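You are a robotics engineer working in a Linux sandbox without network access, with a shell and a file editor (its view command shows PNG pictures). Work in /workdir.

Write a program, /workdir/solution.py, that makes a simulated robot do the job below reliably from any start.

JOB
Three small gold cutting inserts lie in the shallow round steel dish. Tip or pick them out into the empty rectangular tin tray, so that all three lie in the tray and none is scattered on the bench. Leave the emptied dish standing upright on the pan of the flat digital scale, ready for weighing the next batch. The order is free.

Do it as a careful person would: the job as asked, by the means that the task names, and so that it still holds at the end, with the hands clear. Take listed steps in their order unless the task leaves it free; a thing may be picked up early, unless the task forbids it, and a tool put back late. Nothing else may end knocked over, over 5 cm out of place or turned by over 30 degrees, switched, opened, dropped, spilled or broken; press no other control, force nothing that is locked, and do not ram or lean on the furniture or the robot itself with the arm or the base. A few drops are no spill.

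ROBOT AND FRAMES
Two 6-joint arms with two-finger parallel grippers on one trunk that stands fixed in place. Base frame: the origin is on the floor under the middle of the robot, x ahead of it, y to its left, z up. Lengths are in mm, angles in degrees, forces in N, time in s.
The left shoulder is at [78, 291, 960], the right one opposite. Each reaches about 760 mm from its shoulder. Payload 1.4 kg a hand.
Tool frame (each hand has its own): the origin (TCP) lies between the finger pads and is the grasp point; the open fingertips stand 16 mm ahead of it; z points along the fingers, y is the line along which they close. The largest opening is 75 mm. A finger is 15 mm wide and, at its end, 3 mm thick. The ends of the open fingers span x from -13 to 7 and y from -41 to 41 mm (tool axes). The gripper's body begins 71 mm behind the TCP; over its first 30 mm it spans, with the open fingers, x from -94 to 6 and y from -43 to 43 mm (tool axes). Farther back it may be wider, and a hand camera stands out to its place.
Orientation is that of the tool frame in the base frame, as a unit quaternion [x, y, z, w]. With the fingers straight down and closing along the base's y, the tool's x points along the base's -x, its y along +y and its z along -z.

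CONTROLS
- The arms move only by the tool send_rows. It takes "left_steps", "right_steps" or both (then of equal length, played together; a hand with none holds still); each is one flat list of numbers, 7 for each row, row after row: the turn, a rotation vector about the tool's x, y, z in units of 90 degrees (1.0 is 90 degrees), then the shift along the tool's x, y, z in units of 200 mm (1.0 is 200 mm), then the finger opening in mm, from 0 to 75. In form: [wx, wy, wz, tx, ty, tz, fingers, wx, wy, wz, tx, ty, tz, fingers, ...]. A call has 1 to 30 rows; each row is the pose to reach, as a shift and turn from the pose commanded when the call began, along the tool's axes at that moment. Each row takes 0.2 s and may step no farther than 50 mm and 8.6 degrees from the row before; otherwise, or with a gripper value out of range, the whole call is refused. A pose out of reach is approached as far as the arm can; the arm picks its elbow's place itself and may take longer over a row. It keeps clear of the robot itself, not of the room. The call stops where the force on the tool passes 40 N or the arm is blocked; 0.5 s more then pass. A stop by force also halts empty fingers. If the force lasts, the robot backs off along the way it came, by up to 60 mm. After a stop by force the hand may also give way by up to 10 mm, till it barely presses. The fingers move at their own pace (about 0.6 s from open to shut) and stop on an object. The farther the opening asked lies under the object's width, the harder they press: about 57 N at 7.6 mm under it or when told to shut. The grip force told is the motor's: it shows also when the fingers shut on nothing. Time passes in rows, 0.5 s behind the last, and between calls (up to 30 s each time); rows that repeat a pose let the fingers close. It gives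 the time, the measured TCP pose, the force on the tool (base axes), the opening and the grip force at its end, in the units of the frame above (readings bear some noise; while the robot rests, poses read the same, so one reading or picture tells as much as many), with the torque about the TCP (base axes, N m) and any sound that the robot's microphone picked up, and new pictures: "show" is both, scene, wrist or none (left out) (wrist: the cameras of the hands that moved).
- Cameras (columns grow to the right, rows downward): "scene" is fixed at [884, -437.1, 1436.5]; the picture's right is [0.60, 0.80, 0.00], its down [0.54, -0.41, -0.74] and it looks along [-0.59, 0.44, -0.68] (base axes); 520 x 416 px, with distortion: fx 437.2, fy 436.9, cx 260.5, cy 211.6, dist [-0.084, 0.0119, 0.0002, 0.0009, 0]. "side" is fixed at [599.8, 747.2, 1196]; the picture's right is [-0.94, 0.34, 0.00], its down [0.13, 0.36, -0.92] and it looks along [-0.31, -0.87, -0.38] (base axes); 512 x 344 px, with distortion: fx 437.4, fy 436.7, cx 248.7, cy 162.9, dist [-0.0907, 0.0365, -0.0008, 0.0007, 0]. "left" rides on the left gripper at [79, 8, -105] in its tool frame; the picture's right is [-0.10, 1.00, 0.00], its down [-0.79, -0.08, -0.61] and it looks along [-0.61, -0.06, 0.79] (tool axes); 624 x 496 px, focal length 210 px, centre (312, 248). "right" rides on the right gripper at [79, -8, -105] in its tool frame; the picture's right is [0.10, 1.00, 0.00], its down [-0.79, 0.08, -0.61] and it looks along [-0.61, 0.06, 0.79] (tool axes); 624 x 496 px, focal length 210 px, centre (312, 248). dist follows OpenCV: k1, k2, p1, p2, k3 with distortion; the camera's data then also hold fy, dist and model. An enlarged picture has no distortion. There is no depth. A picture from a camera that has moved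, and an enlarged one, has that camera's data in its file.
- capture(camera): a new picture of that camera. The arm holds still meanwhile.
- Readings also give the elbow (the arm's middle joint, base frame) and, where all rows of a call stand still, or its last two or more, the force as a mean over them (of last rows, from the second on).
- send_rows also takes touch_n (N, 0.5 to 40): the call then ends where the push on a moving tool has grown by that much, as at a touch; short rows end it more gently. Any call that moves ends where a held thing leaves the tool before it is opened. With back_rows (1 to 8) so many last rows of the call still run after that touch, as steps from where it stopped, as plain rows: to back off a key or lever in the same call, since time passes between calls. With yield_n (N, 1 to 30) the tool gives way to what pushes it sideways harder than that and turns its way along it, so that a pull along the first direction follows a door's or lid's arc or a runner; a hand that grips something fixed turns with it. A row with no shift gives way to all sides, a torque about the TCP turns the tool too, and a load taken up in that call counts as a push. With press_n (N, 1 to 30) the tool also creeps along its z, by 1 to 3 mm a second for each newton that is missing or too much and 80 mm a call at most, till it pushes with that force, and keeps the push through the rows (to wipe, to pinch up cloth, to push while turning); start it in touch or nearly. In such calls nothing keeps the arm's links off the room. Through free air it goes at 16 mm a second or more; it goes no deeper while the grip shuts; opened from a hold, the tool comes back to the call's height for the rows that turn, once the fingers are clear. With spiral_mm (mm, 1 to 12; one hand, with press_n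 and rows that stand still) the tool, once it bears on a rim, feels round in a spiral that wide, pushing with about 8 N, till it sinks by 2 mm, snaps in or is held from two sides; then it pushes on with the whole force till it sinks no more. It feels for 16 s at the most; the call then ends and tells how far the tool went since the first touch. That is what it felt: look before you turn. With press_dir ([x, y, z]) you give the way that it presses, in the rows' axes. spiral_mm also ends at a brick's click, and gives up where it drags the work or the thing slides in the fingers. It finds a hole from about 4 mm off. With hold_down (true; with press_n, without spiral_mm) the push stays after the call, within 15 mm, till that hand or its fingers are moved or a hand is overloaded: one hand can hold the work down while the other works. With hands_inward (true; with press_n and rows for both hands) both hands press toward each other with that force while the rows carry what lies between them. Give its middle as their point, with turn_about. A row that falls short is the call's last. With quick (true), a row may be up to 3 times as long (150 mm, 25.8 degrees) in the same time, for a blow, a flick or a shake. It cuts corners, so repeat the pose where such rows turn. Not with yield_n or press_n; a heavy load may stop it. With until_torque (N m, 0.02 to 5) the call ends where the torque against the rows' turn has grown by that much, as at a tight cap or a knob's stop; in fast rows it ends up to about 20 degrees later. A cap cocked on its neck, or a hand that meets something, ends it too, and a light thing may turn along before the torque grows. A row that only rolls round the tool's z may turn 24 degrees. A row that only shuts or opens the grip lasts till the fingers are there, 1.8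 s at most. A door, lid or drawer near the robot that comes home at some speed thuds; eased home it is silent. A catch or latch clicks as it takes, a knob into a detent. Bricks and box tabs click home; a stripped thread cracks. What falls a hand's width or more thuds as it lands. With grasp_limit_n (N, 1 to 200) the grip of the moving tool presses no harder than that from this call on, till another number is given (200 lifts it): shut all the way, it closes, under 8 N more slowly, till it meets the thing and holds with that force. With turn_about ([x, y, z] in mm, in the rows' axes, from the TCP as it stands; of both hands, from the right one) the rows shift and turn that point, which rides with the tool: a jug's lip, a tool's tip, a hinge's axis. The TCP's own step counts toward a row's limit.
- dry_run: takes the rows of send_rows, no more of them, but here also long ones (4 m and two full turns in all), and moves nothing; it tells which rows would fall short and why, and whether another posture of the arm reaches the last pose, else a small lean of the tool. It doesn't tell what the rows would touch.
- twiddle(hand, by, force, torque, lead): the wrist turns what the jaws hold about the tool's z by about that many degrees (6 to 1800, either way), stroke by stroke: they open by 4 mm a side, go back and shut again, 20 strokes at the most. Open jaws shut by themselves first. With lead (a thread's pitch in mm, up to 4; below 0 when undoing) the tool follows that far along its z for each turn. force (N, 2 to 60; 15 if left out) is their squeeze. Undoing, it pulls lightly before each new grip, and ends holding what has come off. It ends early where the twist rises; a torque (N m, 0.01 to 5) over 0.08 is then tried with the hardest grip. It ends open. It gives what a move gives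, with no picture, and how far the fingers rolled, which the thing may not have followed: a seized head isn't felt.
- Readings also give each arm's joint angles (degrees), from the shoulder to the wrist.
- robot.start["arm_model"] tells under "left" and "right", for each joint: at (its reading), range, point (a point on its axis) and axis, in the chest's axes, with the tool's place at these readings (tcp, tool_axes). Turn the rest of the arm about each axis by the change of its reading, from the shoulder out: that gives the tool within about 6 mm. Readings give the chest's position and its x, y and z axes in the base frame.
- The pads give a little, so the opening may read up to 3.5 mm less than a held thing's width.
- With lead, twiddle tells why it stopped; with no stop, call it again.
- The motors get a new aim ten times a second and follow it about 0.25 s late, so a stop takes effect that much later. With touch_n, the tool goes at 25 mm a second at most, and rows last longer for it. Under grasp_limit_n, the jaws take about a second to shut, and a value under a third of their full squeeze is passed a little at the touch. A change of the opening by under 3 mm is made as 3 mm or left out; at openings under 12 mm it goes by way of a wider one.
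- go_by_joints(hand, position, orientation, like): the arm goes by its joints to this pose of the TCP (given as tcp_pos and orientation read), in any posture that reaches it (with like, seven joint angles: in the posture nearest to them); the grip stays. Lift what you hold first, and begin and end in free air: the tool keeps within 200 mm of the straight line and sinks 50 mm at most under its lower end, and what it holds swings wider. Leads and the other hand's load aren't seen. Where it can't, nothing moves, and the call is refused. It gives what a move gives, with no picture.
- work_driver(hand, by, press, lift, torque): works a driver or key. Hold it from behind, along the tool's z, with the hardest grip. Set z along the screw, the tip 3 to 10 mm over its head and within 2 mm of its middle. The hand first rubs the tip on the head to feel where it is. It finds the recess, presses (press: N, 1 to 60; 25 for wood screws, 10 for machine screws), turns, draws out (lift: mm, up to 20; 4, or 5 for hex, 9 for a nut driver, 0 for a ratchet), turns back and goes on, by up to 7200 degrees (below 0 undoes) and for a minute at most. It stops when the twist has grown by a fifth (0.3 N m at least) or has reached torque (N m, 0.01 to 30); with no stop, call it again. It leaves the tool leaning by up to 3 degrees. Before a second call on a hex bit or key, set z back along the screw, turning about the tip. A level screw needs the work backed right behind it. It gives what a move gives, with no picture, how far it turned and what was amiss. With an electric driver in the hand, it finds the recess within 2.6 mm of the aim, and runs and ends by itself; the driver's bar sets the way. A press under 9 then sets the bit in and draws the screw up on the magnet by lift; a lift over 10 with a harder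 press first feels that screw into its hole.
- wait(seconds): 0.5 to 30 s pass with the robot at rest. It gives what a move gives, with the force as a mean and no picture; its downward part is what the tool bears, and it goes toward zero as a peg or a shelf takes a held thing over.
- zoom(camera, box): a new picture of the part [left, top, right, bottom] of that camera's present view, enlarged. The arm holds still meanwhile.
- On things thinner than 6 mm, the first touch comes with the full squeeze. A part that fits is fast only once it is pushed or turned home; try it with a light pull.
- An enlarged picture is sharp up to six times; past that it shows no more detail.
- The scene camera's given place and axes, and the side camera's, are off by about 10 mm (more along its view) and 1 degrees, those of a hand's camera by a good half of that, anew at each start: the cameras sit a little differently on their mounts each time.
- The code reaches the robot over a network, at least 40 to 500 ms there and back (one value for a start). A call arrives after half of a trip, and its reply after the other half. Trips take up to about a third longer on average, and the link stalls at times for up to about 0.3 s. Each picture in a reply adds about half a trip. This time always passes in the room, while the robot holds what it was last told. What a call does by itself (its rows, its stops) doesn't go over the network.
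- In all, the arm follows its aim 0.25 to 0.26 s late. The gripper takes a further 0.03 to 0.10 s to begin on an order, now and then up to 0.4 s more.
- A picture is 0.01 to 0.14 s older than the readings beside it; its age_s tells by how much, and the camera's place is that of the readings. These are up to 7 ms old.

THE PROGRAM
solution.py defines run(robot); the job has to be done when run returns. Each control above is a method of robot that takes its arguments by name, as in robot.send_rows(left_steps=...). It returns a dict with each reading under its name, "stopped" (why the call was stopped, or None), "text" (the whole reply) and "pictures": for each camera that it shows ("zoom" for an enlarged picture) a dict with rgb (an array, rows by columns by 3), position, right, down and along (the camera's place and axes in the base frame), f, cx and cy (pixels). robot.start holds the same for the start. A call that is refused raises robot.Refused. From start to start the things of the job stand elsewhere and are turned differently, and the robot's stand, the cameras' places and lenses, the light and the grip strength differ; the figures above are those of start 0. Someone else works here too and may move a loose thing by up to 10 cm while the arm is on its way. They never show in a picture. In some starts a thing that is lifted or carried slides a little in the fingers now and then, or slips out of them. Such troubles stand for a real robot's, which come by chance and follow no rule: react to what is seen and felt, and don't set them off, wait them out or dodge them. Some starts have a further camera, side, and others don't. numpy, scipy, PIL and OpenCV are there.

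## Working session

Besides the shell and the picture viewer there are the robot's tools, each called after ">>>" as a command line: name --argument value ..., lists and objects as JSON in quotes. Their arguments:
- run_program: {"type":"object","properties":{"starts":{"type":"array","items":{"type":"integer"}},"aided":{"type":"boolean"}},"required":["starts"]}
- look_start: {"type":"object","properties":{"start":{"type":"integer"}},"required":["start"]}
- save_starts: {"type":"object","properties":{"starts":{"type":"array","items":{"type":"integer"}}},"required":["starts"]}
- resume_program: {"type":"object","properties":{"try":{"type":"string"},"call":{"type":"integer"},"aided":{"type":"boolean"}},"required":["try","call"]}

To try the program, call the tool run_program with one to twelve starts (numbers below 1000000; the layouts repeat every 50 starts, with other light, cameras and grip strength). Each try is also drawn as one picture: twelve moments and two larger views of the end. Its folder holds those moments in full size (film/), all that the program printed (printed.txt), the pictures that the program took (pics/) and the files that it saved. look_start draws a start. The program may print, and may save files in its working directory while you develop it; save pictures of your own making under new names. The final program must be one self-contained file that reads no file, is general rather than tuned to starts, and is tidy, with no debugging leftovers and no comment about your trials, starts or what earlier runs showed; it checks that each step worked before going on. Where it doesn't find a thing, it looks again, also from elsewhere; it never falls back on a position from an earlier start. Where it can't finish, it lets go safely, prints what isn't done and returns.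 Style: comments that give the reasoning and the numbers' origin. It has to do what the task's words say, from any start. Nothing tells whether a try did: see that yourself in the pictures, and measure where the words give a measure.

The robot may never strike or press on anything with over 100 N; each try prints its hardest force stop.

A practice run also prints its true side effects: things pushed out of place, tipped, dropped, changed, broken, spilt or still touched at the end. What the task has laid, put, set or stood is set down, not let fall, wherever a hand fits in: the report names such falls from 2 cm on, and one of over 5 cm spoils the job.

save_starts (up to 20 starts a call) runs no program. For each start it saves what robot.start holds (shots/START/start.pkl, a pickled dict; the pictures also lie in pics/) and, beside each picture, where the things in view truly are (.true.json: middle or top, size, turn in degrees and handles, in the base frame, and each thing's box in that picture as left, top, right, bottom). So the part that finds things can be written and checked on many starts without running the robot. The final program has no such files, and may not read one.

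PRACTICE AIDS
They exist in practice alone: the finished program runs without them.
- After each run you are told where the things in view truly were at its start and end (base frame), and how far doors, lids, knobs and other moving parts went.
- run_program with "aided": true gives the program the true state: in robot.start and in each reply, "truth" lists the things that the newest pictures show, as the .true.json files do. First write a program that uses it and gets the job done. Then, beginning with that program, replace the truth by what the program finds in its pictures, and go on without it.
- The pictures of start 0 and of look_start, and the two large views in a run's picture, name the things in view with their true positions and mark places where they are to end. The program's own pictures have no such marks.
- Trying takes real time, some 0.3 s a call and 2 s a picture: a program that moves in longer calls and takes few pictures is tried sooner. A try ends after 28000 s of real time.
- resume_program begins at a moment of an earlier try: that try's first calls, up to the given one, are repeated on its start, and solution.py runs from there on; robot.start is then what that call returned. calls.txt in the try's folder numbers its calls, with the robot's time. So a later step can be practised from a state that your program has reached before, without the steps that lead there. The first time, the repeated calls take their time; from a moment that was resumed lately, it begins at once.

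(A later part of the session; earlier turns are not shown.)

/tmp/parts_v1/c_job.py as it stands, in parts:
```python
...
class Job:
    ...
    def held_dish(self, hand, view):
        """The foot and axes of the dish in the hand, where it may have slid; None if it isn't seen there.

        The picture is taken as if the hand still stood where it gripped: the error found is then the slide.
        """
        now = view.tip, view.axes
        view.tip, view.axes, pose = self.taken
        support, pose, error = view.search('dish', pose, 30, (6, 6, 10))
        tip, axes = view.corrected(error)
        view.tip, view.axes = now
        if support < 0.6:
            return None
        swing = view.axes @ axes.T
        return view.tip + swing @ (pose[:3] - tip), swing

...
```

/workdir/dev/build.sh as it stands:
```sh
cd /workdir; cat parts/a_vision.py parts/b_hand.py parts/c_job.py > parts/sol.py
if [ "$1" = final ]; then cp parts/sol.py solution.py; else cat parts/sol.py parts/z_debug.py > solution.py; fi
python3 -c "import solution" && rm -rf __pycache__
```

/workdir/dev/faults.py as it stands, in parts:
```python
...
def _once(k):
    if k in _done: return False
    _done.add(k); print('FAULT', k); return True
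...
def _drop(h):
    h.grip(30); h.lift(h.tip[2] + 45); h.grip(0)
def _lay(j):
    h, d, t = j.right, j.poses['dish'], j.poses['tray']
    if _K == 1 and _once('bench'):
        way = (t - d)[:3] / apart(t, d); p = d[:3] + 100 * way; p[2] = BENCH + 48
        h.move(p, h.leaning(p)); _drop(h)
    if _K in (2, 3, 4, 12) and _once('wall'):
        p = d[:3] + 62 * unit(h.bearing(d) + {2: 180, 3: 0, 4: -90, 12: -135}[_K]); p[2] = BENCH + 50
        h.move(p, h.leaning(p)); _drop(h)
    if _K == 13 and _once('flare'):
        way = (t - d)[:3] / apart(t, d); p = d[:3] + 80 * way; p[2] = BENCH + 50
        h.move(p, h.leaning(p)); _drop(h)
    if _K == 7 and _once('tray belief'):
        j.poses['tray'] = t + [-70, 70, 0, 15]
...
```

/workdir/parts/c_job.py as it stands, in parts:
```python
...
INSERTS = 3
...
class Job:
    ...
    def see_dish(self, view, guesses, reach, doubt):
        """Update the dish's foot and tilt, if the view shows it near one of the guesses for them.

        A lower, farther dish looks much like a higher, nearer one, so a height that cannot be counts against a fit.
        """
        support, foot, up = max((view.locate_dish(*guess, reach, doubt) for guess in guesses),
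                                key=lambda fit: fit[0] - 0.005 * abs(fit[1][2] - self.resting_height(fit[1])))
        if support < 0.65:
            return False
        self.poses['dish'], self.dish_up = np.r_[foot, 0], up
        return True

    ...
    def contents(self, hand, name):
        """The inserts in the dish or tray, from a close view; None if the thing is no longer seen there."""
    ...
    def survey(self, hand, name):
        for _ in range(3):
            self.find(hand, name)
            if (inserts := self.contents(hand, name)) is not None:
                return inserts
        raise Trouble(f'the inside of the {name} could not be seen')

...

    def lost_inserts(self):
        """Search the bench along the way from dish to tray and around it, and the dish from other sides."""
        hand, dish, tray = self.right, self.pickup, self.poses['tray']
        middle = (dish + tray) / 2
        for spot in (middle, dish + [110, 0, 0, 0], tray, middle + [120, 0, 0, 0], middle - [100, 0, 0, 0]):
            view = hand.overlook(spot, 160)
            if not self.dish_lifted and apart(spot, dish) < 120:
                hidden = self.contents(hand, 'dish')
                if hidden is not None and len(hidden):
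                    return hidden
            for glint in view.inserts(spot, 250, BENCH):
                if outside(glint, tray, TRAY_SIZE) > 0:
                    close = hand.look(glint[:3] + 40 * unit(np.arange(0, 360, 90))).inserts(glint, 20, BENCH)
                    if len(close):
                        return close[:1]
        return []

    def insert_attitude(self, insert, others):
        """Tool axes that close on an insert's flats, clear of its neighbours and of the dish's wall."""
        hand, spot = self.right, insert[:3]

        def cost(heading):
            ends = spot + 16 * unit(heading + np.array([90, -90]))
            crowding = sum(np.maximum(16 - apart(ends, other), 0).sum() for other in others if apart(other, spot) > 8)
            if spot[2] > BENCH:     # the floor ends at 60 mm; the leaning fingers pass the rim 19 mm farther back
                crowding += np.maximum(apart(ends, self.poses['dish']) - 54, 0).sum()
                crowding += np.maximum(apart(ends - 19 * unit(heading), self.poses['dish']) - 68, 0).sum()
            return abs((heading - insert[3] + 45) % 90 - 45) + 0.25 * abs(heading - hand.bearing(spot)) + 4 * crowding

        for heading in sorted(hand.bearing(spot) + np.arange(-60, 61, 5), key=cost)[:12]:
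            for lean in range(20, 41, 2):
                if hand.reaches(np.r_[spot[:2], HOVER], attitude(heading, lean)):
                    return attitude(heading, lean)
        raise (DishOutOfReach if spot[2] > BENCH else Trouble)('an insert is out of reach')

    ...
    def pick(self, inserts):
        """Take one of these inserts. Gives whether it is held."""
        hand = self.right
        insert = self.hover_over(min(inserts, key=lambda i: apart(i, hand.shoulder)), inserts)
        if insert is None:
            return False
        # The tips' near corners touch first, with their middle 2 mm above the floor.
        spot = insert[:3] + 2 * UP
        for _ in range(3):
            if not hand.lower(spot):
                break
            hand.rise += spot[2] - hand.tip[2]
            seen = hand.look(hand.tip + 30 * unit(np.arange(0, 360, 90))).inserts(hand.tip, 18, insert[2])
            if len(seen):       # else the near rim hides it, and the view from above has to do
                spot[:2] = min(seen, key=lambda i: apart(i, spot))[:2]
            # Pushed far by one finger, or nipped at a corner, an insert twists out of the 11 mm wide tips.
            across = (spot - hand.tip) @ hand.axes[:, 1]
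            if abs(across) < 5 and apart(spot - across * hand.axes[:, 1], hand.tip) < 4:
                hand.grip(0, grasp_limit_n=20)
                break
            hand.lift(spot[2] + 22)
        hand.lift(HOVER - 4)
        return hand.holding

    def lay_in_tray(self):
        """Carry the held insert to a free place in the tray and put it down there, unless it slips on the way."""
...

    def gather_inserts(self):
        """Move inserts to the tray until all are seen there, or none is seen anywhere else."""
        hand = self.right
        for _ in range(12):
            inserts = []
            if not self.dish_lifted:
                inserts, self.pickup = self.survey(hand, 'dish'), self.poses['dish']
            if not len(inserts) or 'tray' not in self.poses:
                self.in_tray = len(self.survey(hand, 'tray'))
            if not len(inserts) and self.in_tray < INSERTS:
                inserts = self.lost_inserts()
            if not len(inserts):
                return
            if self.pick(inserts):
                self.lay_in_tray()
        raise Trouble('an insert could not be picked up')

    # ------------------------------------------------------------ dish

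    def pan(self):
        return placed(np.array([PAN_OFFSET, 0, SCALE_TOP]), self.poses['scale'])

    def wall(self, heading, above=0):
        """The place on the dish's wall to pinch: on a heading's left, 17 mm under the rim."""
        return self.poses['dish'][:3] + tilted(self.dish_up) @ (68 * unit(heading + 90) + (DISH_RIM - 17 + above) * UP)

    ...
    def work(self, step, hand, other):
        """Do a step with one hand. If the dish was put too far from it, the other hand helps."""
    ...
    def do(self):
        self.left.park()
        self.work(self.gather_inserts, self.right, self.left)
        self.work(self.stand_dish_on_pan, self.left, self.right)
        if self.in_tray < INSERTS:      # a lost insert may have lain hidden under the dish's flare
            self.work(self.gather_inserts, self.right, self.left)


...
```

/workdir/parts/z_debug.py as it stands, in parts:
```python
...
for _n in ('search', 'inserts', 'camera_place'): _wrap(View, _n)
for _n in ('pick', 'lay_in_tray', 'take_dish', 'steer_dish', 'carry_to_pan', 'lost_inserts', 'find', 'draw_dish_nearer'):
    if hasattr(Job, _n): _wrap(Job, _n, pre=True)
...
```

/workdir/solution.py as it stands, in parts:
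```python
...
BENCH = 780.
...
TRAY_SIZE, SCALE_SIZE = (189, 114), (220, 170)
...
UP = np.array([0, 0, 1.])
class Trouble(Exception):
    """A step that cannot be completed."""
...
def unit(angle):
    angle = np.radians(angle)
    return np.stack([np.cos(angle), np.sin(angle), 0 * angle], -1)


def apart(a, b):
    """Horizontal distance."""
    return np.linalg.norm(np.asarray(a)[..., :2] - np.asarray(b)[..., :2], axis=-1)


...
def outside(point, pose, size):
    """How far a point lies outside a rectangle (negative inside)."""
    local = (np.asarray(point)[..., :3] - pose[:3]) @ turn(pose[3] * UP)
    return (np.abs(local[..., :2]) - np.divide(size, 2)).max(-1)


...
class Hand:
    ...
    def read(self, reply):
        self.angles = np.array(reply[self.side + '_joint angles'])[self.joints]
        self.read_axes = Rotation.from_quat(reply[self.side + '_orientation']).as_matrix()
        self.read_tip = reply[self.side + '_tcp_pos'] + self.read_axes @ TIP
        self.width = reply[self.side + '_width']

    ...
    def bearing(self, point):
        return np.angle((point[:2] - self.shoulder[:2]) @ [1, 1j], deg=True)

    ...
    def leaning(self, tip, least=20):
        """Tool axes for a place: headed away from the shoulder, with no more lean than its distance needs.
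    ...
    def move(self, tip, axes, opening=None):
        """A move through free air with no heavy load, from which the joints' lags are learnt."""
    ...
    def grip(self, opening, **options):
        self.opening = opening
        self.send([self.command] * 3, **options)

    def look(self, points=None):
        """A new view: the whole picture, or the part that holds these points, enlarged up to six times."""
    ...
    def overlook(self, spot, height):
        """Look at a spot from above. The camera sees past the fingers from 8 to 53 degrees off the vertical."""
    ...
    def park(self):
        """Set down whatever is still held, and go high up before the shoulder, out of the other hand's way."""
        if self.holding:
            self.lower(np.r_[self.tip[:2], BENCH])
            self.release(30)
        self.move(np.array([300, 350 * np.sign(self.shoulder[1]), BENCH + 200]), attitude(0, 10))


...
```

>>> run_program --starts '[2030,2035,12036,4037,13038,14039]' --aided true

```text
start 2030: the program ran to its end; ended at 258 s after 169 calls; force stops 0; side effects: none; picture: runs/015_start2030/film.png
truly, at the start (base frame, mm): carbide turning insert middle [415.0, 52.0, 796.0], turned -90.0 degrees; tin tray top [432.0, -199.0, 783.0], turned 57.0 degrees; carbide turning insert middle [415.0, 8.0, 796.0], turned -90.0 degrees; carbide turning insert middle [454.0, 30.0, 796.0], turned -90.0 degrees; steel parts dish middle [430.0, 30.0, 801.0], turned -90.0 degrees; parts scale pan top [418.0, 230.0, 798.0], turned -90.0 degrees; parts scale tare button middle [314.0, 175.0, 799.0], slid to -0.0 (shut 0.0, open 2.0); parts scale middle [400.0, 230.0, 789.0], turned -90.0 degrees; tin tray middle [432.0, -199.0, 789.0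], turned 57.0 degrees; 5 mm twist drill bit middle [575.0, 280.0, 833.0], turned -145.0 degrees; drill stand middle [575.0, 250.0, 800.0], turned -90.0 degrees; 4 mm twist drill bit middle [575.0, 310.0, 827.0], turned 90.0 degrees; centre punch middle [650.0, -180.0, 785.0], turned -22.0 degrees; flat steel bar middle [535.0, 450.0, 782.0], turned -85.0 degrees; digital caliper middle [670.0, 245.0, 784.0], turned -90.0 degrees
truly, at the end (base frame, mm): carbide turning insert middle [414.0, -227.0, 786.0], turned -127.0 degrees; tin tray top [432.0, -199.0, 783.0], turned 57.0 degrees; carbide turning insert middle [434.0, -202.0, 786.0], turned 56.0 degrees; carbide turning insert middle [451.0, -173.0, 786.0], turned -121.0 degrees; steel parts dish middle [420.0, 228.0, 819.0], turned -62.0 degrees; parts scale pan top [418.0, 230.0, 798.0], turned -90.0 degrees; parts scale middle [400.0, 230.0, 789.0], turned -90.0 degrees; parts scale tare button middle [314.0, 175.0, 799.0], slid to -0.0 (shut 0.0, open 2.0); tin tray middle [432.0, -199.0, 789.0], turned 57.0 degrees; 4 mm twist drill bit middle [575.0, 310.0, 827.0], turned 90.0 degrees; 5 mm twist drill bit middle [575.0, 280.0, 833.0], turned -145.0 degrees; flat steel bar middle [535.0, 450.0, 782.0], turned -85.0 degrees; drill stand middle [575.0, 250.0, 800.0], turned -90.0 degrees; cut-off axle rod middle [505.0, -550.0, 786.0], turned -87.0 degrees; cut-off bolt middle [549.0, -548.0, 785.0], turned -70.0 degrees; caliper slider middle [679.0, 312.0, 787.0], slid to 0.0 (shut 0.0, open 140.0)
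truly, parts that move: parts scale tare button slides from 0 (shut) to 2 (open) mm: -0 at the start, -0 to -0 on the way, -0 at the end; caliper slider slides from 0 (shut) to 140 (open) mm: 0 at the start, 0 to 0 on the way, 0 at the end
calls 169 cpu 20 picks 4 takes 1 stops 0

start 2035: the program ran to its end; ended at 227 s after 159 calls; force stops 0; side effects: none; picture: runs/015_start2035/film.png
truly, at the start (base frame, mm): carbide turning insert middle [415.0, 2.0, 796.0], turned -90.0 degrees; tin tray top [433.0, -204.0, 783.0], turned -2.0 degrees; carbide turning insert middle [415.0, -42.0, 796.0], turned -90.0 degrees; carbide turning insert middle [454.0, -20.0, 796.0], turned -90.0 degrees; steel parts dish middle [430.0, -20.0, 801.0], turned -90.0 degrees; parts scale pan top [418.0, 180.0, 798.0], turned -90.0 degrees; parts scale tare button middle [314.0, 125.0, 799.0], slid to -0.0 (shut 0.0, open 2.0); tin tray middle [433.0, -204.0, 789.0], turned -2.0 degrees; parts scale middle [400.0, 180.0, 789.0], turned -90.0 degrees; 5 mm twist drill bit middle [575.0, 230.0, 833.0], turned -145.0 degrees; drill stand middle [575.0, 200.0, 800.0], turned -90.0 degrees; centre punch middle [650.0, -230.0, 785.0], turned -22.0 degrees; 4 mm twist drill bit middle [575.0, 260.0, 827.0], turned 90.0 degrees
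truly, at the end (base frame, mm): carbide turning insert middle [401.0, -204.0, 786.0], turned -126.0 degrees; tin tray top [433.0, -204.0, 783.0], turned -2.0 degrees; carbide turning insert middle [432.0, -206.0, 786.0], turned 53.0 degrees; carbide turning insert middle [459.0, -219.0, 786.0], turned -130.0 degrees; steel parts dish middle [419.0, 177.0, 819.0], turned -66.0 degrees; parts scale pan top [418.0, 180.0, 798.0], turned -90.0 degrees; parts scale middle [400.0, 180.0, 789.0], turned -90.0 degrees; tin tray middle [433.0, -204.0, 789.0], turned -2.0 degrees; parts scale tare button middle [314.0, 125.0, 799.0], slid to -0.0 (shut 0.0, open 2.0); flat steel bar middle [535.0, 400.0, 782.0], turned -85.0 degrees; 4 mm twist drill bit middle [575.0, 260.0, 827.0], turned 90.0 degrees; 5 mm twist drill bit middle [575.0, 230.0, 833.0], turned -145.0 degrees; drill stand middle [575.0, 200.0, 800.0], turned -90.0 degrees; cut-off axle rod middle [505.0, -600.0, 786.0], turned -87.0 degrees; cut-off bolt middle [549.0, -598.0, 785.0], turned -70.0 degrees; centre punch middle [650.0, -230.0, 785.0], turned -22.0 degrees
truly, parts that move: parts scale tare button slides from 0 (shut) to 2 (open) mm: -0 at the start, -0 to -0 on the way, -0 at the end; caliper slider slides from 0 (shut) to 140 (open) mm: 0 at the start, 0 to 0 on the way, 0 at the end
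calls 159 cpu 20 picks 4 takes 1 stops 0

start 12036: the program ran to its end; ended at 265 s after 175 calls; force stops 0; side effects: none; picture: runs/015_start12036/film.png
truly, at the start (base frame, mm): carbide turning insert middle [415.0, -48.0, 796.0], turned -90.0 degrees; tin tray top [382.0, -339.0, 783.0], turned 5.0 degrees; carbide turning insert middle [415.0, -92.0, 796.0], turned -90.0 degrees; carbide turning insert middle [454.0, -70.0, 796.0], turned -90.0 degrees; steel parts dish middle [430.0, -70.0, 801.0], turned -90.0 degrees; parts scale pan top [418.0, 130.0, 798.0], turned -90.0 degrees; parts scale tare button middle [314.0, 75.0, 799.0], slid to -0.0 (shut 0.0, open 2.0); tin tray middle [382.0, -339.0, 789.0], turned 5.0 degrees; parts scale middle [400.0, 130.0, 789.0], turned -90.0 degrees; 5 mm twist drill bit middle [575.0, 180.0, 833.0], turned -145.0 degrees; centre punch middle [650.0, -280.0, 785.0], turned -22.0 degrees; drill stand middle [575.0, 150.0, 800.0], turned -90.0 degrees; middle right bench drawer middle [495.0, -194.0, 639.0], slid to 0.0 (shut 0.0, open 360.0); 4 mm twist drill bit middle [575.0, 210.0, 827.0], turned 90.0 degrees
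truly, at the end (base frame, mm): carbide turning insert middle [410.0, -336.0, 786.0], turned -150.0 degrees; tin tray top [382.0, -339.0, 783.0], turned 5.0 degrees; carbide turning insert middle [376.0, -338.0, 786.0], turned 129.0 degrees; carbide turning insert middle [354.0, -355.0, 786.0], turned -154.0 degrees; steel parts dish middle [424.0, 125.0, 819.0], turned -69.0 degrees; parts scale pan top [418.0, 130.0, 798.0], turned -90.0 degrees; tin tray middle [382.0, -339.0, 789.0], turned 5.0 degrees; parts scale middle [400.0, 130.0, 789.0], turned -90.0 degrees; flat steel bar middle [535.0, 350.0, 782.0], turned -85.0 degrees; parts scale tare button middle [314.0, 75.0, 799.0], slid to -0.0 (shut 0.0, open 2.0); 4 mm twist drill bit middle [575.0, 210.0, 827.0], turned 90.0 degrees; 5 mm twist drill bit middle [575.0, 180.0, 833.0], turned -145.0 degrees; drill stand middle [575.0, 150.0, 800.0], turned -90.0 degrees; centre punch middle [650.0, -280.0, 785.0], turned -22.0 degrees; cut-off axle rod middle [505.0, -650.0, 786.0], turned -87.0 degrees; vice jaw middle [235.0, 750.0, 850.0], slid to 0.0 (shut 0.0, open 80.0)
truly, parts that move: parts scale tare button slides from 0 (shut) to 2 (open) mm: -0 at the start, -0 to -0 on the way, -0 at the end; middle right bench drawer slides from 0 (shut) to 360 (open) mm: 0 at the start, 0 to 0 on the way, 0 at the end; vice jaw slides from 0 (shut) to 80 (open) mm: 0 at the start, 0 to 0 on the way, 0 at the end; caliper slider slides from 0 (shut) to 140 (open) mm: 0 at the start, 0 to 0 on the way, 0 at the end
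calls 175 cpu 21 picks 4 takes 1 stops 0

start 4037: the program ran to its end; ended at 290 s after 176 calls; force stops 0; side effects: none; picture: runs/015_start4037/film.png
truly, at the start (base frame, mm): carbide turning insert middle [465.0, 52.0, 796.0], turned -90.0 degrees; tin tray top [567.0, -240.0, 783.0], turned 92.0 degrees; carbide turning insert middle [465.0, 8.0, 796.0], turned -90.0 degrees; carbide turning insert middle [504.0, 30.0, 796.0], turned -90.0 degrees; steel parts dish middle [480.0, 30.0, 801.0], turned -90.0 degrees; parts scale pan top [468.0, 230.0, 798.0], turned -90.0 degrees; parts scale tare button middle [364.0, 175.0, 799.0], slid to -0.0 (shut 0.0, open 2.0); parts scale middle [450.0, 230.0, 789.0], turned -90.0 degrees; tin tray middle [567.0, -240.0, 789.0], turned 92.0 degrees; 5 mm twist drill bit middle [625.0, 280.0, 833.0], turned -145.0 degrees; drill stand middle [625.0, 250.0, 800.0], turned -90.0 degrees; 4 mm twist drill bit middle [625.0, 310.0, 827.0], turned 90.0 degrees; centre punch middle [700.0, -181.0, 785.0], turned -22.0 degrees
truly, at the end (base frame, mm): carbide turning insert middle [570.0, -210.0, 786.0], turned -126.0 degrees; tin tray top [567.0, -240.0, 783.0], turned 92.0 degrees; carbide turning insert middle [573.0, -242.0, 786.0], turned -130.0 degrees; carbide turning insert middle [574.0, -272.0, 786.0], turned -133.0 degrees; steel parts dish middle [473.0, 226.0, 819.0], turned -76.0 degrees; parts scale pan top [468.0, 230.0, 798.0], turned -90.0 degrees; parts scale tare button middle [364.0, 175.0, 799.0], slid to -0.0 (shut 0.0, open 2.0); parts scale middle [450.0, 230.0, 789.0], turned -90.0 degrees; tin tray middle [567.0, -240.0, 789.0], turned 92.0 degrees; 4 mm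 twist drill bit middle [625.0, 310.0, 827.0], turned 90.0 degrees; flat steel bar middle [585.0, 450.0, 782.0], turned -85.0 degrees; 5 mm twist drill bit middle [625.0, 280.0, 833.0], turned -145.0 degrees; cut-off axle rod middle [555.0, -550.0, 786.0], turned -87.0 degrees; drill stand middle [625.0, 250.0, 800.0], turned -90.0 degrees; cut-off bolt middle [599.0, -548.0, 785.0], turned -70.0 degrees
truly, parts that move: parts scale tare button slides from 0 (shut) to 2 (open) mm: -0 at the start, -0 to -0 on the way, -0 at the end; caliper slider slides from 0 (shut) to 140 (open) mm: 0 at the start, 0 to 0 on the way, 0 at the end; left tool rest slides from 0 (shut) to 14 (open) mm: 0 at the start, 0 to 0 on the way, 0 at the end; left eye shield turns from 0 (shut) to 95 (open) degrees: -0 at the start, -0 to -0 on the way, -0 at the end; left tool rest knob turns from 0 (shut) to 90 (open) degrees: 0 at the start, 0 to 0 on the way, 0 at the end
calls 176 cpu 21 picks 4 takes 1 stops 0

start 13038: the program ran to its end; ended at 427 s after 235 calls; force stops 0; side effects: bit tray was pushed out of place; axle rod was pushed out of place; picture: runs/015_start13038/film.png
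truly, at the start (base frame, mm): carbide turning insert middle [415.0, -48.0, 796.0], turned -90.0 degrees; tin tray top [455.0, -375.0, 783.0], turned -81.0 degrees; carbide turning insert middle [415.0, -92.0, 796.0], turned -90.0 degrees; carbide turning insert middle [454.0, -70.0, 796.0], turned -90.0 degrees; steel parts dish middle [430.0, -70.0, 801.0], turned -90.0 degrees; parts scale pan top [418.0, 130.0, 798.0], turned -90.0 degrees; parts scale tare button middle [314.0, 75.0, 799.0], slid to -0.0 (shut 0.0, open 2.0); parts scale middle [400.0, 130.0, 789.0], turned -90.0 degrees; tin tray middle [455.0, -375.0, 789.0], turned -81.0 degrees; 5 mm twist drill bit middle [575.0, 180.0, 833.0], turned -145.0 degrees; drill stand middle [575.0, 150.0, 800.0], turned -90.0 degrees; 4 mm twist drill bit middle [575.0, 210.0, 827.0], turned 90.0 degrees; centre punch middle [650.0, -280.0, 785.0], turned -22.0 degrees; flat steel bar middle [535.0, 350.0, 782.0], turned -85.0 degrees
truly, at the end (base frame, mm): carbide turning insert middle [444.0, -545.0, 786.0], turned -160.0 degrees; tin tray top [446.0, -545.0, 783.0], turned -91.0 degrees; carbide turning insert middle [503.0, -415.0, 782.0], turned 137.0 degrees; carbide turning insert middle [450.0, -577.0, 786.0], turned -164.0 degrees; steel parts dish middle [301.0, -81.0, 801.0], turned -71.0 degrees; parts scale pan top [418.0, 130.0, 798.0], turned -90.0 degrees; parts scale middle [400.0, 130.0, 789.0], turned -90.0 degrees; flat steel bar middle [535.0, 350.0, 782.0], turned -85.0 degrees; tin tray middle [446.0, -545.0, 789.0], turned -91.0 degrees; parts scale tare button middle [314.0, 75.0, 799.0], slid to -0.0 (shut 0.0, open 2.0); 4 mm twist drill bit middle [575.0, 210.0, 827.0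], turned 90.0 degrees; 5 mm twist drill bit middle [575.0, 180.0, 833.0], turned -145.0 degrees; drill stand middle [575.0, 150.0, 800.0], turned -90.0 degrees; centre punch middle [650.0, -280.0, 785.0], turned -22.0 degrees; cut-off bolt middle [549.0, -648.0, 785.0], turned -70.0 degrees; wire brush middle [590.0, 650.0, 800.0], turned -78.0 degrees
truly, parts that move: parts scale tare button slides from 0 (shut) to 2 (open) mm: -0 at the start, -0 to -0 on the way, -0 at the end; vice jaw slides from 0 (shut) to 80 (open) mm: 0 at the start, 0 to 0 on the way, 0 at the end; caliper slider slides from 0 (shut) to 140 (open) mm: 0 at the start, 0 to 0 on the way, 0 at the end; left tool rest slides from 0 (shut) to 14 (open) mm: 0 at the start, 0 to 0 on the way, 0 at the end
calls 235 cpu 37 picks 7 takes 0 stops 0
Stopped: the tray was not found Not done: only 2 of the 3 inserts are in the tray. Not done: the dish was not seen standing on the pan.

start 14039: the program ran to its end; ended at 259 s after 163 calls; force stops 0; side effects: none; picture: runs/015_start14039/film.png
truly, at the start (base frame, mm): carbide turning insert middle [465.0, 2.0, 796.0], turned -90.0 degrees; tin tray top [453.0, -229.0, 783.0], turned 55.0 degrees; carbide turning insert middle [465.0, -42.0, 796.0], turned -90.0 degrees; carbide turning insert middle [504.0, -20.0, 796.0], turned -90.0 degrees; steel parts dish middle [480.0, -20.0, 801.0], turned -90.0 degrees; parts scale pan top [468.0, 180.0, 798.0], turned -90.0 degrees; parts scale tare button middle [364.0, 125.0, 799.0], slid to -0.0 (shut 0.0, open 2.0); tin tray middle [453.0, -229.0, 789.0], turned 55.0 degrees; parts scale middle [450.0, 180.0, 789.0], turned -90.0 degrees; 5 mm twist drill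 bit middle [625.0, 230.0, 833.0], turned -145.0 degrees; drill stand middle [625.0, 200.0, 800.0], turned -90.0 degrees; 4 mm twist drill bit middle [625.0, 260.0, 827.0], turned 90.0 degrees; centre punch middle [700.0, -231.0, 785.0], turned -22.0 degrees
truly, at the end (base frame, mm): carbide turning insert middle [466.0, -204.0, 786.0], turned -128.0 degrees; tin tray top [453.0, -229.0, 783.0], turned 55.0 degrees; carbide turning insert middle [450.0, -233.0, 786.0], turned -130.0 degrees; carbide turning insert middle [423.0, -248.0, 786.0], turned -131.0 degrees; steel parts dish middle [473.0, 176.0, 819.0], turned -81.0 degrees; parts scale pan top [468.0, 181.0, 798.0], turned -90.0 degrees; tin tray middle [453.0, -229.0, 789.0], turned 55.0 degrees; parts scale tare button middle [364.0, 126.0, 799.0], slid to -0.0 (shut 0.0, open 2.0); parts scale middle [450.0, 181.0, 789.0], turned -90.0 degrees; flat steel bar middle [585.0, 400.0, 782.0], turned -85.0 degrees; 4 mm twist drill bit middle [625.0, 260.0, 827.0], turned 90.0 degrees; 5 mm twist drill bit middle [625.0, 230.0, 833.0], turned -145.0 degrees; drill stand middle [625.0, 200.0, 800.0], turned -90.0 degrees; cut-off axle rod middle [555.0, -600.0, 786.0], turned -87.0 degrees; cut-off bolt middle [599.0, -598.0, 785.0], turned -70.0 degrees
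truly, parts that move: parts scale tare button slides from 0 (shut) to 2 (open) mm: -0 at the start, -0 to -0 on the way, -0 at the end; caliper slider slides from 0 (shut) to 140 (open) mm: 0 at the start, 0 to 0 on the way, 0 at the end
calls 163 cpu 35 picks 3 takes 2 stops 0
```

```bash
cd /workdir; sed -n '/FAULT/,$p' runs/015_start13038/out.txt | cut -c1-190 | grep -v 'shift \[.*-3. \]' | sed -n '1,14p;60,175p'
```

```text
FAULT flare
#26 move [ 435.7 -149.9  830. ] R -> True tip [ 434.1 -149.9  828.6] press -0.1 w 11.3 rise 0.1 lean 20 elb 105 
#27 grip 30 -> None tip [ 434.1 -150.   828.6] press -0.1 w 30.2 rise 0.1 lean 20 elb 105 
#28 shift [ 0.   0.  44.9] -> True tip [ 434.  -152.1  871.9] press -1.8 w 30.2 rise 0.1 lean 24 elb 104 
#29 grip 0 -> None tip [ 432.3 -152.7  872.6] press -0.8 w 0.0 rise 0.1 lean 23 elb 105 
> lay_in_tray
#30 move [ 455.6 -381.   828. ] R -> True tip [ 454.  -380.6  827.7] press 0.7 w 0.0 rise 0.1 lean 20 elb 105 
#30 lay_in_tray -> None  
> find r dish
#31 move [ 316.8 -140.  1000. ] R 60 -> True tip [ 318.1 -140.8  999. ] press -1.0 w 59.8 rise 0.1 lean 20 elb 99 
#32 search dish [428.8 -70.2 780.   -2. ] 250 (1.50,1.50,5) -> (0.78,[434.6 -73.1 780.    0.9],[-0.2  0.  -0.3])  [L12]
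#32 find r dish -> [434.6 -73.1 780.    0.9]  
#33 search dish [434.6 -73.1 780.    0.9] 130 (1.50,1.50,5) -> (0.83,[429.1 -75.5 780.   -6.4],[-0.4  0.7 -2.6])  [L13]
#33 inserts [429.1 -75.5 780.   -6.4] 62 794.00 -> [[454.9 -75.  794.   39.9] [416.8 -52.1 794.   40.9]]  [L14]
#73 shift [ 0.   0.  28.2] -> True tip [453.9 -69.9 814. ] press -2.5 w 27.6 rise -0.1 lean 19 elb 88 
#74 shift [ -1.5  -0.2 -12. ] -> True tip [453.7 -69.4 803.6] press -1.4 w 27.6 rise -0.1 lean 18 elb 88 
#76 shift [-0. -0. -3.] -> True tip [452.6 -70.1 797.1] press -1.4 w 27.6 rise -0.1 lean 17 elb 88 
#78 shift [-0. -0. -3.] -> True tip [453.4 -69.5 796.7] press 3.3 w 27.6 rise -0.1 lean 17 elb 88 
#78 lower [452.3 -70.1 796. ] -> True tip [453.4 -69.5 796.7] press 3.3 w 27.6 rise -0.1 lean 17 elb 88 
#79 inserts [453.4 -69.5 796. ] 18 794.00 -> [[452.  -69.9 794.  -44.4]]  [L26]
#80 grip 0 -> None tip [454.7 -69.3 795.6] press 2.6 w 11.3 rise -0.7 lean 18 elb 88 
#81 shift [ 0.  0. 47.] -> True tip [452.4 -70.1 836.4] press -2.7 w 11.3 rise -0.7 lean 20 elb 88 
#81 pick [[455.  -75.7 794.   38.6]] -> True  
> lay_in_tray
#82 move [ 456.  -378.6  828. ] R -> True tip [ 455.4 -379.   827.4] press -1.6 w 11.3 rise -0.7 lean 20 elb 105 
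#83 search tray [ 456.  -378.6  780.    97.7] 130 (1.50,1.50,5) -> (0.81,[ 455.7 -378.6  780.    97.8],[ 0.2 -0.4  3.3])  [L27]
#83 inserts [ 455.7 -378.6  780.    97.8] 110 784.00 -> [[ 517.  -386.9  784.   -11.1] [ 454.4 -379.6  784.   -14.2]]  [L28]
#84 move [ 459.8 -408.3  828. ] R -> True tip [ 459.7 -407.9  827.2] press -1.9 w 11.3 rise 2.6 lean 20 elb 102 
#85 search tray [ 455.7 -378.6  780.    97.8] 130 (1.50,1.50,5) -> (0.81,[ 456.2 -378.4  780.    97.9],[ 0.2 -0.1  0.1])  [L29]
#85 inserts [ 456.2 -378.4  780.    97.9] 110 784.00 -> [[ 516.1 -418.5  784.   -12.3] [ 454.2 -379.   784.   -11.9]]  [L30]
#86 shift [  0.6  -0.3 -12. ] -> True tip [ 462.5 -409.8  817.1] press -0.6 w 11.3 rise 2.7 lean 20 elb 102 
#87 shift [ -1.5   1.1 -12. ] -> True tip [ 462.5 -409.   807. ] press 1.6 w 11.3 rise 2.7 lean 19 elb 102 
#88 shift [ -1.6   0.6 -12. ] -> True tip [ 459.2 -406.6  792.7] press -1.3 w 11.3 rise 2.7 lean 17 elb 102 
#91 shift [-0.  0. -3.] -> True tip [ 463.2 -410.5  788.4] press 3.1 w 11.3 rise 2.7 lean 18 elb 102 
#92 shift [-0.  0. -3.] -> True tip [ 463.3 -410.2  788. ] press 5.3 w 11.3 rise 2.7 lean 18 elb 102 
#92 lower [ 460.3 -408.1  786. ] -> True tip [ 463.3 -410.2  788. ] press 5.3 w 11.3 rise 2.7 lean 18 elb 102 
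#93 shift [0.  0.  5.3] -> True tip [ 463.2 -410.5  789. ] press 0.6 w 11.3 rise 2.7 lean 18 elb 102 
#94 grip 22 -> None tip [ 463.2 -410.9  789.1] press 0.6 w 22.1 rise 2.7 lean 18 elb 102 
#95 shift [ 0.   0.  55.6] -> True tip [ 461.  -411.   841.3] press -2.6 w 22.1 rise 2.7 lean 21 elb 102 
#95 lay_in_tray -> None  
> find r dish
#96 move [ 318.3 -139.8 1000. ] R 60 -> True tip [ 317.9 -139.4  997.3] press -1.4 w 60.2 rise 2.7 lean 20 elb 100 
#97 search dish [430.5 -70.3 780.    2.9] 250 (1.50,1.50,5) -> (0.78,[433.6 -72.2 780.   -1.9],[-0.2  0.2 -0.4])  [L31]
#97 find r dish -> [433.6 -72.2 780.   -1.9]  
#98 search dish [433.6 -72.2 780.   -1.9] 130 (1.50,1.50,5) -> (0.83,[429.3 -76.  780.   -6.2],[-0.6  0.4 -3.6])  [L32]
#98 inserts [429.3 -76.  780.   -6.2] 62 794.00 -> []  [L33]
> find r tray
#99 move [ 326.7 -352.8 1000. ] R 60 -> True tip [ 327.1 -352.8  998.8] press -1.5 w 60.2 rise -1.3 lean 20 elb 106 
#100 search tray [ 456.2 -378.4  780.    97.9] 250 (1.50,1.50,5) -> (0.81,[ 449.7 -383.7  780.    97.8],[ 0.1 -0.3  0.2])  [L34]
#100 find r tray -> [ 449.7 -383.7  780.    97.8]  
#101 search tray [ 449.7 -383.7  780.    97.8] 130 (1.50,1.50,5) -> (0.82,[ 455.7 -382.6  780.    97.9],[ 0.1 -0.7  2.4])  [L35]
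#101 inserts [ 455.7 -382.6  780.    97.9] 110 784.00 -> [[ 464.3 -415.7  784.   -18.3] [ 453.9 -384.2  784.   -16. ]]  [L36]
> lost_inserts
#102 move [ 348.1 -246.7  940. ] R 60 -> True tip [ 347.3 -247.   937.9] press -2.3 w 60.2 rise 1.2 lean 19 elb 115 
#103 inserts [ 442.5 -229.3  780.    45.8] 250 780.00 -> [[ 455.6 -152.9  780.    15.6] [ 464.9 -413.   780.   -20.7] [ 453.9 -381.2  780.   -17.3]]  [L37]
#104 inserts [ 455.6 -152.9  780.    15.6] 20 780.00 -> [[ 455.9 -153.7  780.    19.9]]  [L38]
#104 lost_inserts -> [[ 455.9 -153.7  780.    19.9]]  
> pick [[ 455.9 -153.7  780.    19.9]]
#105 move [ 455.9 -153.7  844. ] R 28 -> True tip [ 457.  -153.2  845.5] press -1.0 w 27.1 rise 1.2 lean 20 elb 98 
#106 inserts [ 455.9 -153.7  780.    19.9] 60 780.00 -> [[ 453.6 -149.4  780.    20.5]]  [L39]
#107 shift [ -3.4   3.8 -12. ] -> True tip [ 457.6 -147.8  836.2] press 2.0 w 27.1 rise 1.2 lean 20 elb 98 
#108 shift [ -2.8  -1.1 -12. ] -> True tip [ 455.4 -149.   825. ] press 2.2 w 27.1 rise 1.2 lean 18 elb 98 
#109 shift [ -1.3  -0.3 -12. ] -> True tip [ 455.6 -148.9  823.8] press 12.0 w 27.1 rise 1.2 lean 18 elb 97 
#109 lower [ 453.6 -149.4  782. ] -> False tip [ 455.6 -148.9  823.8] press 12.0 w 27.1 rise 1.2 lean 18 elb 97 
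#110 shift [ 0.   0.  28.3] -> True tip [ 450.1 -150.4  836.4] press -3.6 w 27.1 rise 1.2 lean 18 elb 97 
#110 pick [[ 455.9 -153.7  780.    19.9]] -> False  
> find r dish
#111 move [ 316.4 -144.5 1000. ] R 60 -> True tip [ 315.7 -143.9  999.6] press -0.4 w 60.2 rise 1.2 lean 20 elb 100 
#112 search dish [429.3 -76.  780.   -6.2] 250 (1.50,1.50,5) -> (0.79,[433.7 -71.9 780.   -3.2],[-0.1 -0.1  0.2])  [L40]
#112 find r dish -> [433.7 -71.9 780.   -3.2]  
#113 search dish [433.7 -71.9 780.   -3.2] 130 (1.50,1.50,5) -> (0.83,[428.8 -76.2 780.   -7. ],[-0.6  0.6 -3.5])  [L41]
#113 inserts [428.8 -76.2 780.   -7. ] 62 794.00 -> []  [L42]
> find r tray
#114 move [ 326.5 -355.6 1000. ] R 60 -> True tip [ 326.9 -355.9  999.8] press -0.5 w 60.2 rise -2.1 lean 20 elb 105 
#115 search tray [ 455.7 -382.6  780.    97.9] 250 (1.50,1.50,5) -> (0.81,[ 450.3 -382.9  780.    97.7],[ 0.1 -0.3  0.2])  [L43]
#115 find r tray -> [ 450.3 -382.9  780.    97.7]  
#116 search tray [ 450.3 -382.9  780.    97.7] 130 (1.50,1.50,5) -> (0.82,[ 455.8 -380.7  780.    97.7],[ 0.2 -0.7  1.6])  [L44]
#116 inserts [ 455.8 -380.7  780.    97.7] 110 784.00 -> [[ 464.4 -414.3  784.   -18.6] [ 454.2 -382.8  784.   -15. ]]  [L45]
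> lost_inserts
#117 move [ 347.9 -246.1  940. ] R 60 -> True tip [ 348.  -246.6  939.2] press -0.7 w 60.2 rise -0.3 lean 20 elb 115 
#118 inserts [ 442.3 -228.4  780.    45.4] 250 780.00 -> [[ 455.9 -151.5  780.    22.2] [ 464.2 -410.   780.   -17.8] [ 454.  -378.8  780.   -11.5]]  [L46]
#119 inserts [ 455.9 -151.5  780.    22.2] 20 780.00 -> [[ 455.9 -152.7  780.    20.6]]  [L47]
#119 lost_inserts -> [[ 455.9 -152.7  780.    20.6]]  
> pick [[ 455.9 -152.7  780.    20.6]]
#120 move [ 455.9 -152.7  844. ] R 28 -> True tip [ 457.9 -151.1  844.9] press 0.1 w 27.1 rise -0.3 lean 20 elb 97 
#121 inserts [ 455.9 -152.7  780.    20.6] 60 780.00 -> [[ 452.1 -148.6  780.    20.6]]  [L48]
#122 shift [ -5.7   2.5 -12. ] -> True tip [ 452.  -149.4  834.3] press 0.5 w 27.1 rise -0.3 lean 19 elb 97 
#123 shift [  0.1   0.6 -12. ] -> True tip [ 453.7 -148.6  823.4] press 2.1 w 27.1 rise -0.3 lean 18 elb 97 
#124 shift [ -1.1  -0.  -12. ] -> True tip [ 453.9 -148.7  822.8] press 11.8 w 27.1 rise -0.3 lean 18 elb 97 
#124 lower [ 452.1 -148.6  782. ] -> False tip [ 453.9 -148.7  822.8] press 11.8 w 27.1 rise -0.3 lean 18 elb 97 
#125 shift [ 0.  0. 29.] -> True tip [ 452.7 -149.1  838.4] press -2.0 w 27.1 rise -0.3 lean 19 elb 97 
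#125 pick [[ 455.9 -152.7  780.    20.6]] -> False  
> find r dish
#126 move [ 316.  -144.6 1000. ] R 60 -> True tip [ 315.6 -145.4  999.1] press 0.7 w 60.2 rise -0.3 lean 20 elb 100 
#127 search dish [428.8 -76.2 780.   -7. ] 250 (1.50,1.50,5) -> (0.78,[433.3 -73.4 780.   -2.2],[-0.3  0.  -0.4])  [L49]
#127 find r dish -> [433.3 -73.4 780.   -2.2]  
#128 search dish [433.3 -73.4 780.   -2.2] 130 (1.50,1.50,5) -> (0.84,[428.4 -76.1 780.   -6.3],[-0.5  0.5 -2.5])  [L50]
#128 inserts [428.4 -76.1 780.   -6.3] 62 794.00 -> []  [L51]
> find r tray
#129 move [ 326.4 -354.3 1000. ] R 60 -> True tip [ 326.5 -353.1  999. ] press 0.5 w 60.2 rise -3.1 lean 20 elb 105 
#130 search tray [ 455.8 -380.7  780.    97.7] 250 (1.50,1.50,5) -> (0.80,[ 449.9 -382.9  780.    97.6],[ 0.1 -0.3 -0.1])  [L52]
#130 find r tray -> [ 449.9 -382.9  780.    97.6]  
#131 search tray [ 449.9 -382.9  780.    97.6] 130 (1.50,1.50,5) -> (0.82,[ 455.7 -380.9  780.    97.6],[ 0.1 -0.7  2.2])  [L53]
#131 inserts [ 455.7 -380.9  780.    97.6] 110 784.00 -> [[ 464.4 -414.5  784.   -18.3] [ 454.  -383.   784.   -15.3]]  [L54]
> lost_inserts
#132 move [ 347.7 -246.1  940. ] R 60 -> True tip [ 347.8 -247.2  937.9] press -0.2 w 60.2 rise -1.1 lean 20 elb 115 
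#133 inserts [ 442.1 -228.5  780.    45.7] 250 780.00 -> [[ 455.9 -152.2  780.    18.1] [ 464.1 -411.   780.   -18.1] [ 453.6 -379.7  780.   -17.3]]  [L55]
#134 inserts [ 455.9 -152.2  780.    18.1] 20 780.00 -> [[ 456.5 -153.6  780.    20.3]]  [L56]
#134 lost_inserts -> [[ 456.5 -153.6  780.    20.3]]  
> pick [[ 456.5 -153.6  780.    20.3]]
#135 move [ 456.5 -153.6  844. ] R 28 -> True tip [ 456.3 -153.3  845. ] press 0.2 w 30.2 rise -1.1 lean 20 elb 97 
#136 inserts [ 456.5 -153.6  780.    20.3] 60 780.00 -> [[ 451.6 -148.9  780.    20.7]]  [L57]
#137 shift [ -4.7   4.4 -12. ] -> True tip [ 454.9 -148.1  835.3] press 2.3 w 27.1 rise -1.1 lean 19 elb 97 
#138 shift [ -2.3  -0.6 -12. ] -> True tip [ 452.7 -149.3  822.9] press 1.8 w 27.1 rise -1.1 lean 18 elb 97 
#139 shift [ -0.8   0.3 -12. ] -> True tip [ 452.7 -149.   822. ] press 12.4 w 27.1 rise -1.1 lean 18 elb 97 
#139 lower [ 451.6 -148.9  782. ] -> False tip [ 452.7 -149.   822. ] press 12.4 w 27.1 rise -1.1 lean 18 elb 97 
#140 shift [ 0.   0.  30.4] -> True tip [ 450.3 -149.   838.5] press -2.3 w 27.1 rise -1.1 lean 18 elb 97 
#140 pick [[ 456.5 -153.6  780.    20.3]] -> False  
> find r dish
#141 move [ 315.6 -144.7 1000. ] R 60 -> True tip [ 314.7 -145.   998.8] press 0.5 w 60.2 rise -1.1 lean 20 elb 100 
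#142 search dish [428.4 -76.1 780.   -6.3] 250 (1.50,1.50,5) -> (0.78,[431.2 -73.9 780.   -0.5],[-0.2  0.  -0. ])  [L58]
#142 find r dish -> [431.2 -73.9 780.   -0.5]  
#143 search dish [431.2 -73.9 780.   -0.5] 130 (1.50,1.50,5) -> (0.83,[428.7 -76.2 780.   -4.2],[-0.5  0.2 -1.2])  [L59]
#143 inserts [428.7 -76.2 780.   -4.2] 62 794.00 -> []  [L60]
> find r tray
#144 move [ 326.4 -354.4 1000. ] R 60 -> True tip [ 325.6 -354.1  997.8] press -1.2 w 60.2 rise -2.3 lean 20 elb 105 
#145 search tray [ 455.7 -380.9  780.    97.6] 250 (1.50,1.50,5) -> (0.81,[ 450.7 -383.2  780.    97.8],[ 0.1 -0.  -0.6])  [L61]
#145 find r tray -> [ 450.7 -383.2  780.    97.8]  
#146 search tray [ 450.7 -383.2  780.    97.8] 130 (1.50,1.50,5) -> (0.82,[ 455.9 -381.1  780.    97.7],[ 0.2 -0.6  1.9])  [L62]
#146 inserts [ 455.9 -381.1  780.    97.7] 110 784.00 -> [[ 464.7 -414.6  784.   -18.9] [ 454.2 -383.2  784.   -14.9]]  [L63]
```

View /workdir/runs/015_start13038/film.png

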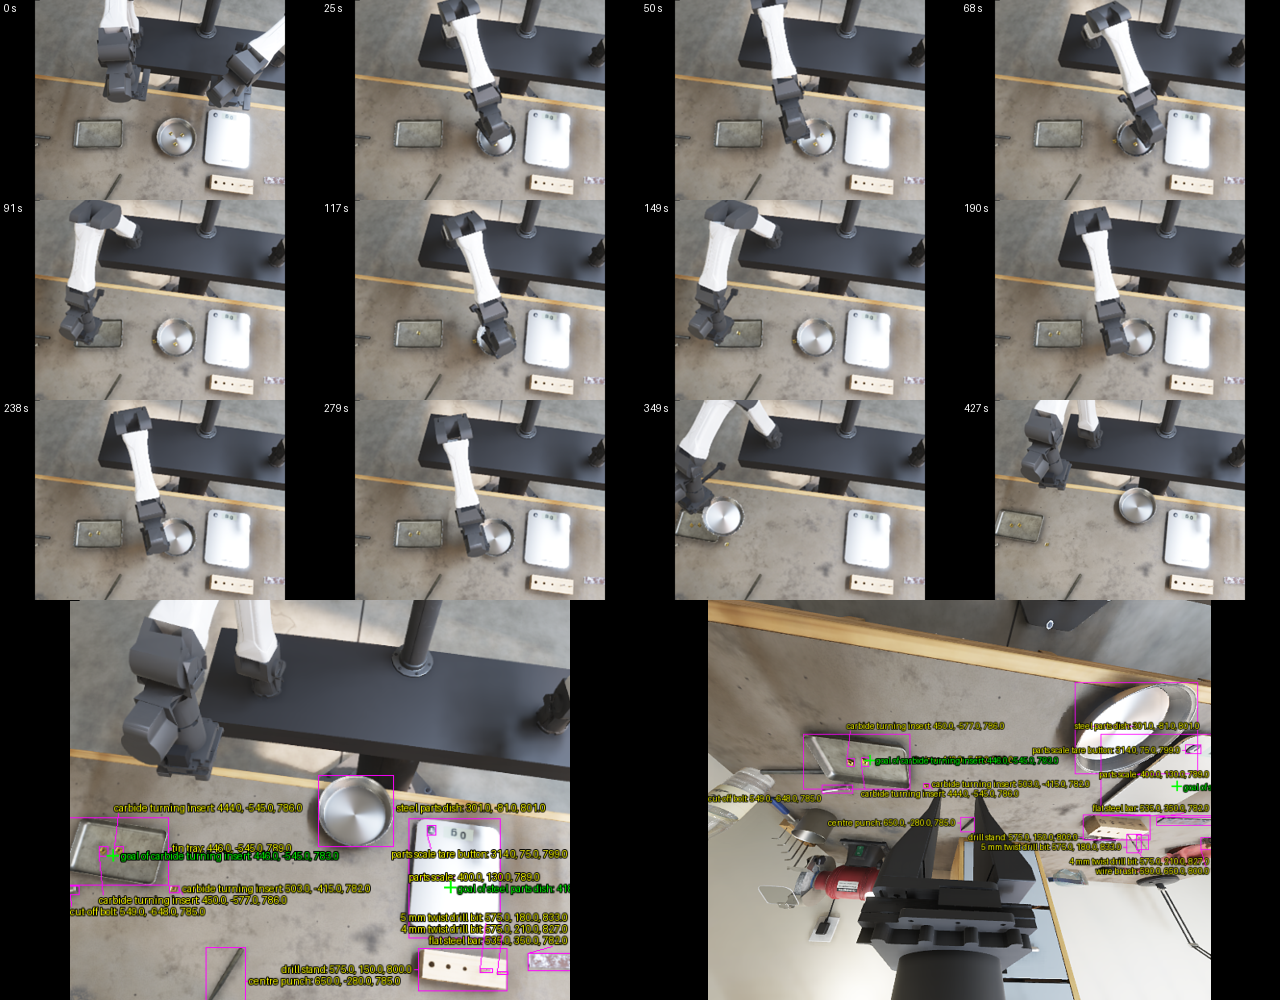

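```bash
cd /workdir; python3 - <<'E'
p='parts/c_job.py'; s=open(p).read()
old=s[s.index("    def lost_inserts(self):"):s.index("    def insert_attitude(")]
new='''    def hidden_inserts(self):
        """What a steeper view shows in the dish: an insert may lie behind its near wall."""
        hand, dish = self.right, self.poses['dish']
        hand.overlook(dish[:3] + 100 * unit(hand.bearing(dish)), 160)
        inserts = self.contents(hand, 'dish')
        return self.survey(hand, 'dish') if inserts is None else inserts

    def stray_inserts(self):
        """Search the bench along the way from the dish's first place to the tray, from several sides."""
        hand, tray = self.right, self.poses['tray']
        middle = (self.pickup + tray) / 2
        for spot in (middle, self.pickup, tray, middle + [120, 0, 0, 0], middle - [100, 0, 0, 0]):
            for glint in hand.overlook(spot, 160).inserts(spot, 170, BENCH):
                if outside(glint, tray, TRAY_SIZE) > -4:
                    close = hand.look(glint[:3] + 40 * unit(np.arange(0, 360, 90))).inserts(glint, 20, BENCH)
                    if len(close):
                        return close[:1]
        return []

'''
s=s.replace(old,new)
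s=s.replace('''                crowding += np.maximum(apart(ends - 19 * unit(heading), self.poses['dish']) - 68, 0).sum()
''','''                crowding += np.maximum(apart(ends - 19 * unit(heading), self.poses['dish']) - 68, 0).sum()
            else:
                crowding += np.maximum(12 - outside(ends, self.poses['tray'], TRAY_SIZE), 0).sum()
''')
s=s.replace('''clear of its neighbours and of the dish's wall."""''','''clear of its neighbours and of walls."""''')
s=s.replace('''                hand.grip(0, grasp_limit_n=20)
                break
''','''                hand.grip(0, grasp_limit_n=20)
                if hand.width < 8:      # an insert reads 11 mm across its flats: this is a wall, or nothing
                    hand.grip(28)
                break
''')
old=s[s.index("    def gather_inserts(self):"):s.index("    # ------------------------------------------------------------ dish")]
new='''    def empty_dish(self):
        """Move inserts from the dish to the tray until none is seen in the dish, and count those in the tray."""
        hand = self.right
        for _ in range(12):
            inserts, self.pickup = self.survey(hand, 'dish'), self.poses['dish']
            if not len(inserts) or 'tray' not in self.poses:
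                self.in_tray = len(self.survey(hand, 'tray'))
            if not len(inserts) and self.in_tray < INSERTS:
                inserts = self.hidden_inserts()
            if not len(inserts):
                return
            if self.pick(inserts):
                self.lay_in_tray()
        raise Trouble('an insert could not be taken out of the dish')

    def gather_strays(self):
        """Fetch inserts that slipped onto the bench. This comes last: the dish would hide them or be in the way."""
        hand = self.right
        for _ in range(8):
            self.in_tray = len(self.survey(hand, 'tray'))
            if self.in_tray >= INSERTS or not len(inserts := self.stray_inserts()):
                return
            if self.pick(inserts):
                self.lay_in_tray()
        raise Trouble('an insert could not be picked off the bench')

'''
s=s.replace(old,new)
s=s.replace('''        self.work(self.gather_inserts, self.right, self.left)
        self.work(self.stand_dish_on_pan, self.left, self.right)
        if self.in_tray < INSERTS:      # a lost insert may have lain hidden under the dish's flare
            self.work(self.gather_inserts, self.right, self.left)
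''','''        self.work(self.empty_dish, self.right, self.left)
        self.work(self.stand_dish_on_pan, self.left, self.right)
        if self.in_tray < INSERTS:
            self.gather_strays()
            self.right.park()
''')
s=s.replace("        if support < 0.65:\n","        if support < 0.6:\n")
open(p,'w').write(s)
p='parts/z_debug.py'; s=open(p).read()
s=s.replace("'lost_inserts'","'stray_inserts', 'hidden_inserts'")
open(p,'w').write(s)
p='dev/faults.py'; s=open(p).read()
s=s.replace("    if _K == 7 and _once('tray belief'):","""    if _K in (15, 16) and _once('by tray'):
        way = (d - t)[:3] / apart(t, d); p = t[:3].copy()
        while outside(p, t, TRAY_SIZE) < (8 if _K == 15 else 16): p = p + way
        p[2] = BENCH + 30
        h.move(p + 20 * UP, h.leaning(p)); h.move(p, h.leaning(p)); _drop(h)
    if _K == 7 and _once('tray belief'):""")
open(p,'w').write(s)
E
sh dev/build.sh; cat dev/faults.py >> solution.py; python3 -c "import solution"; rm -rf __pycache__; grep -n "gather_inserts\|lost_inserts" parts/[abc]*.py
```

```text
(no output)
```

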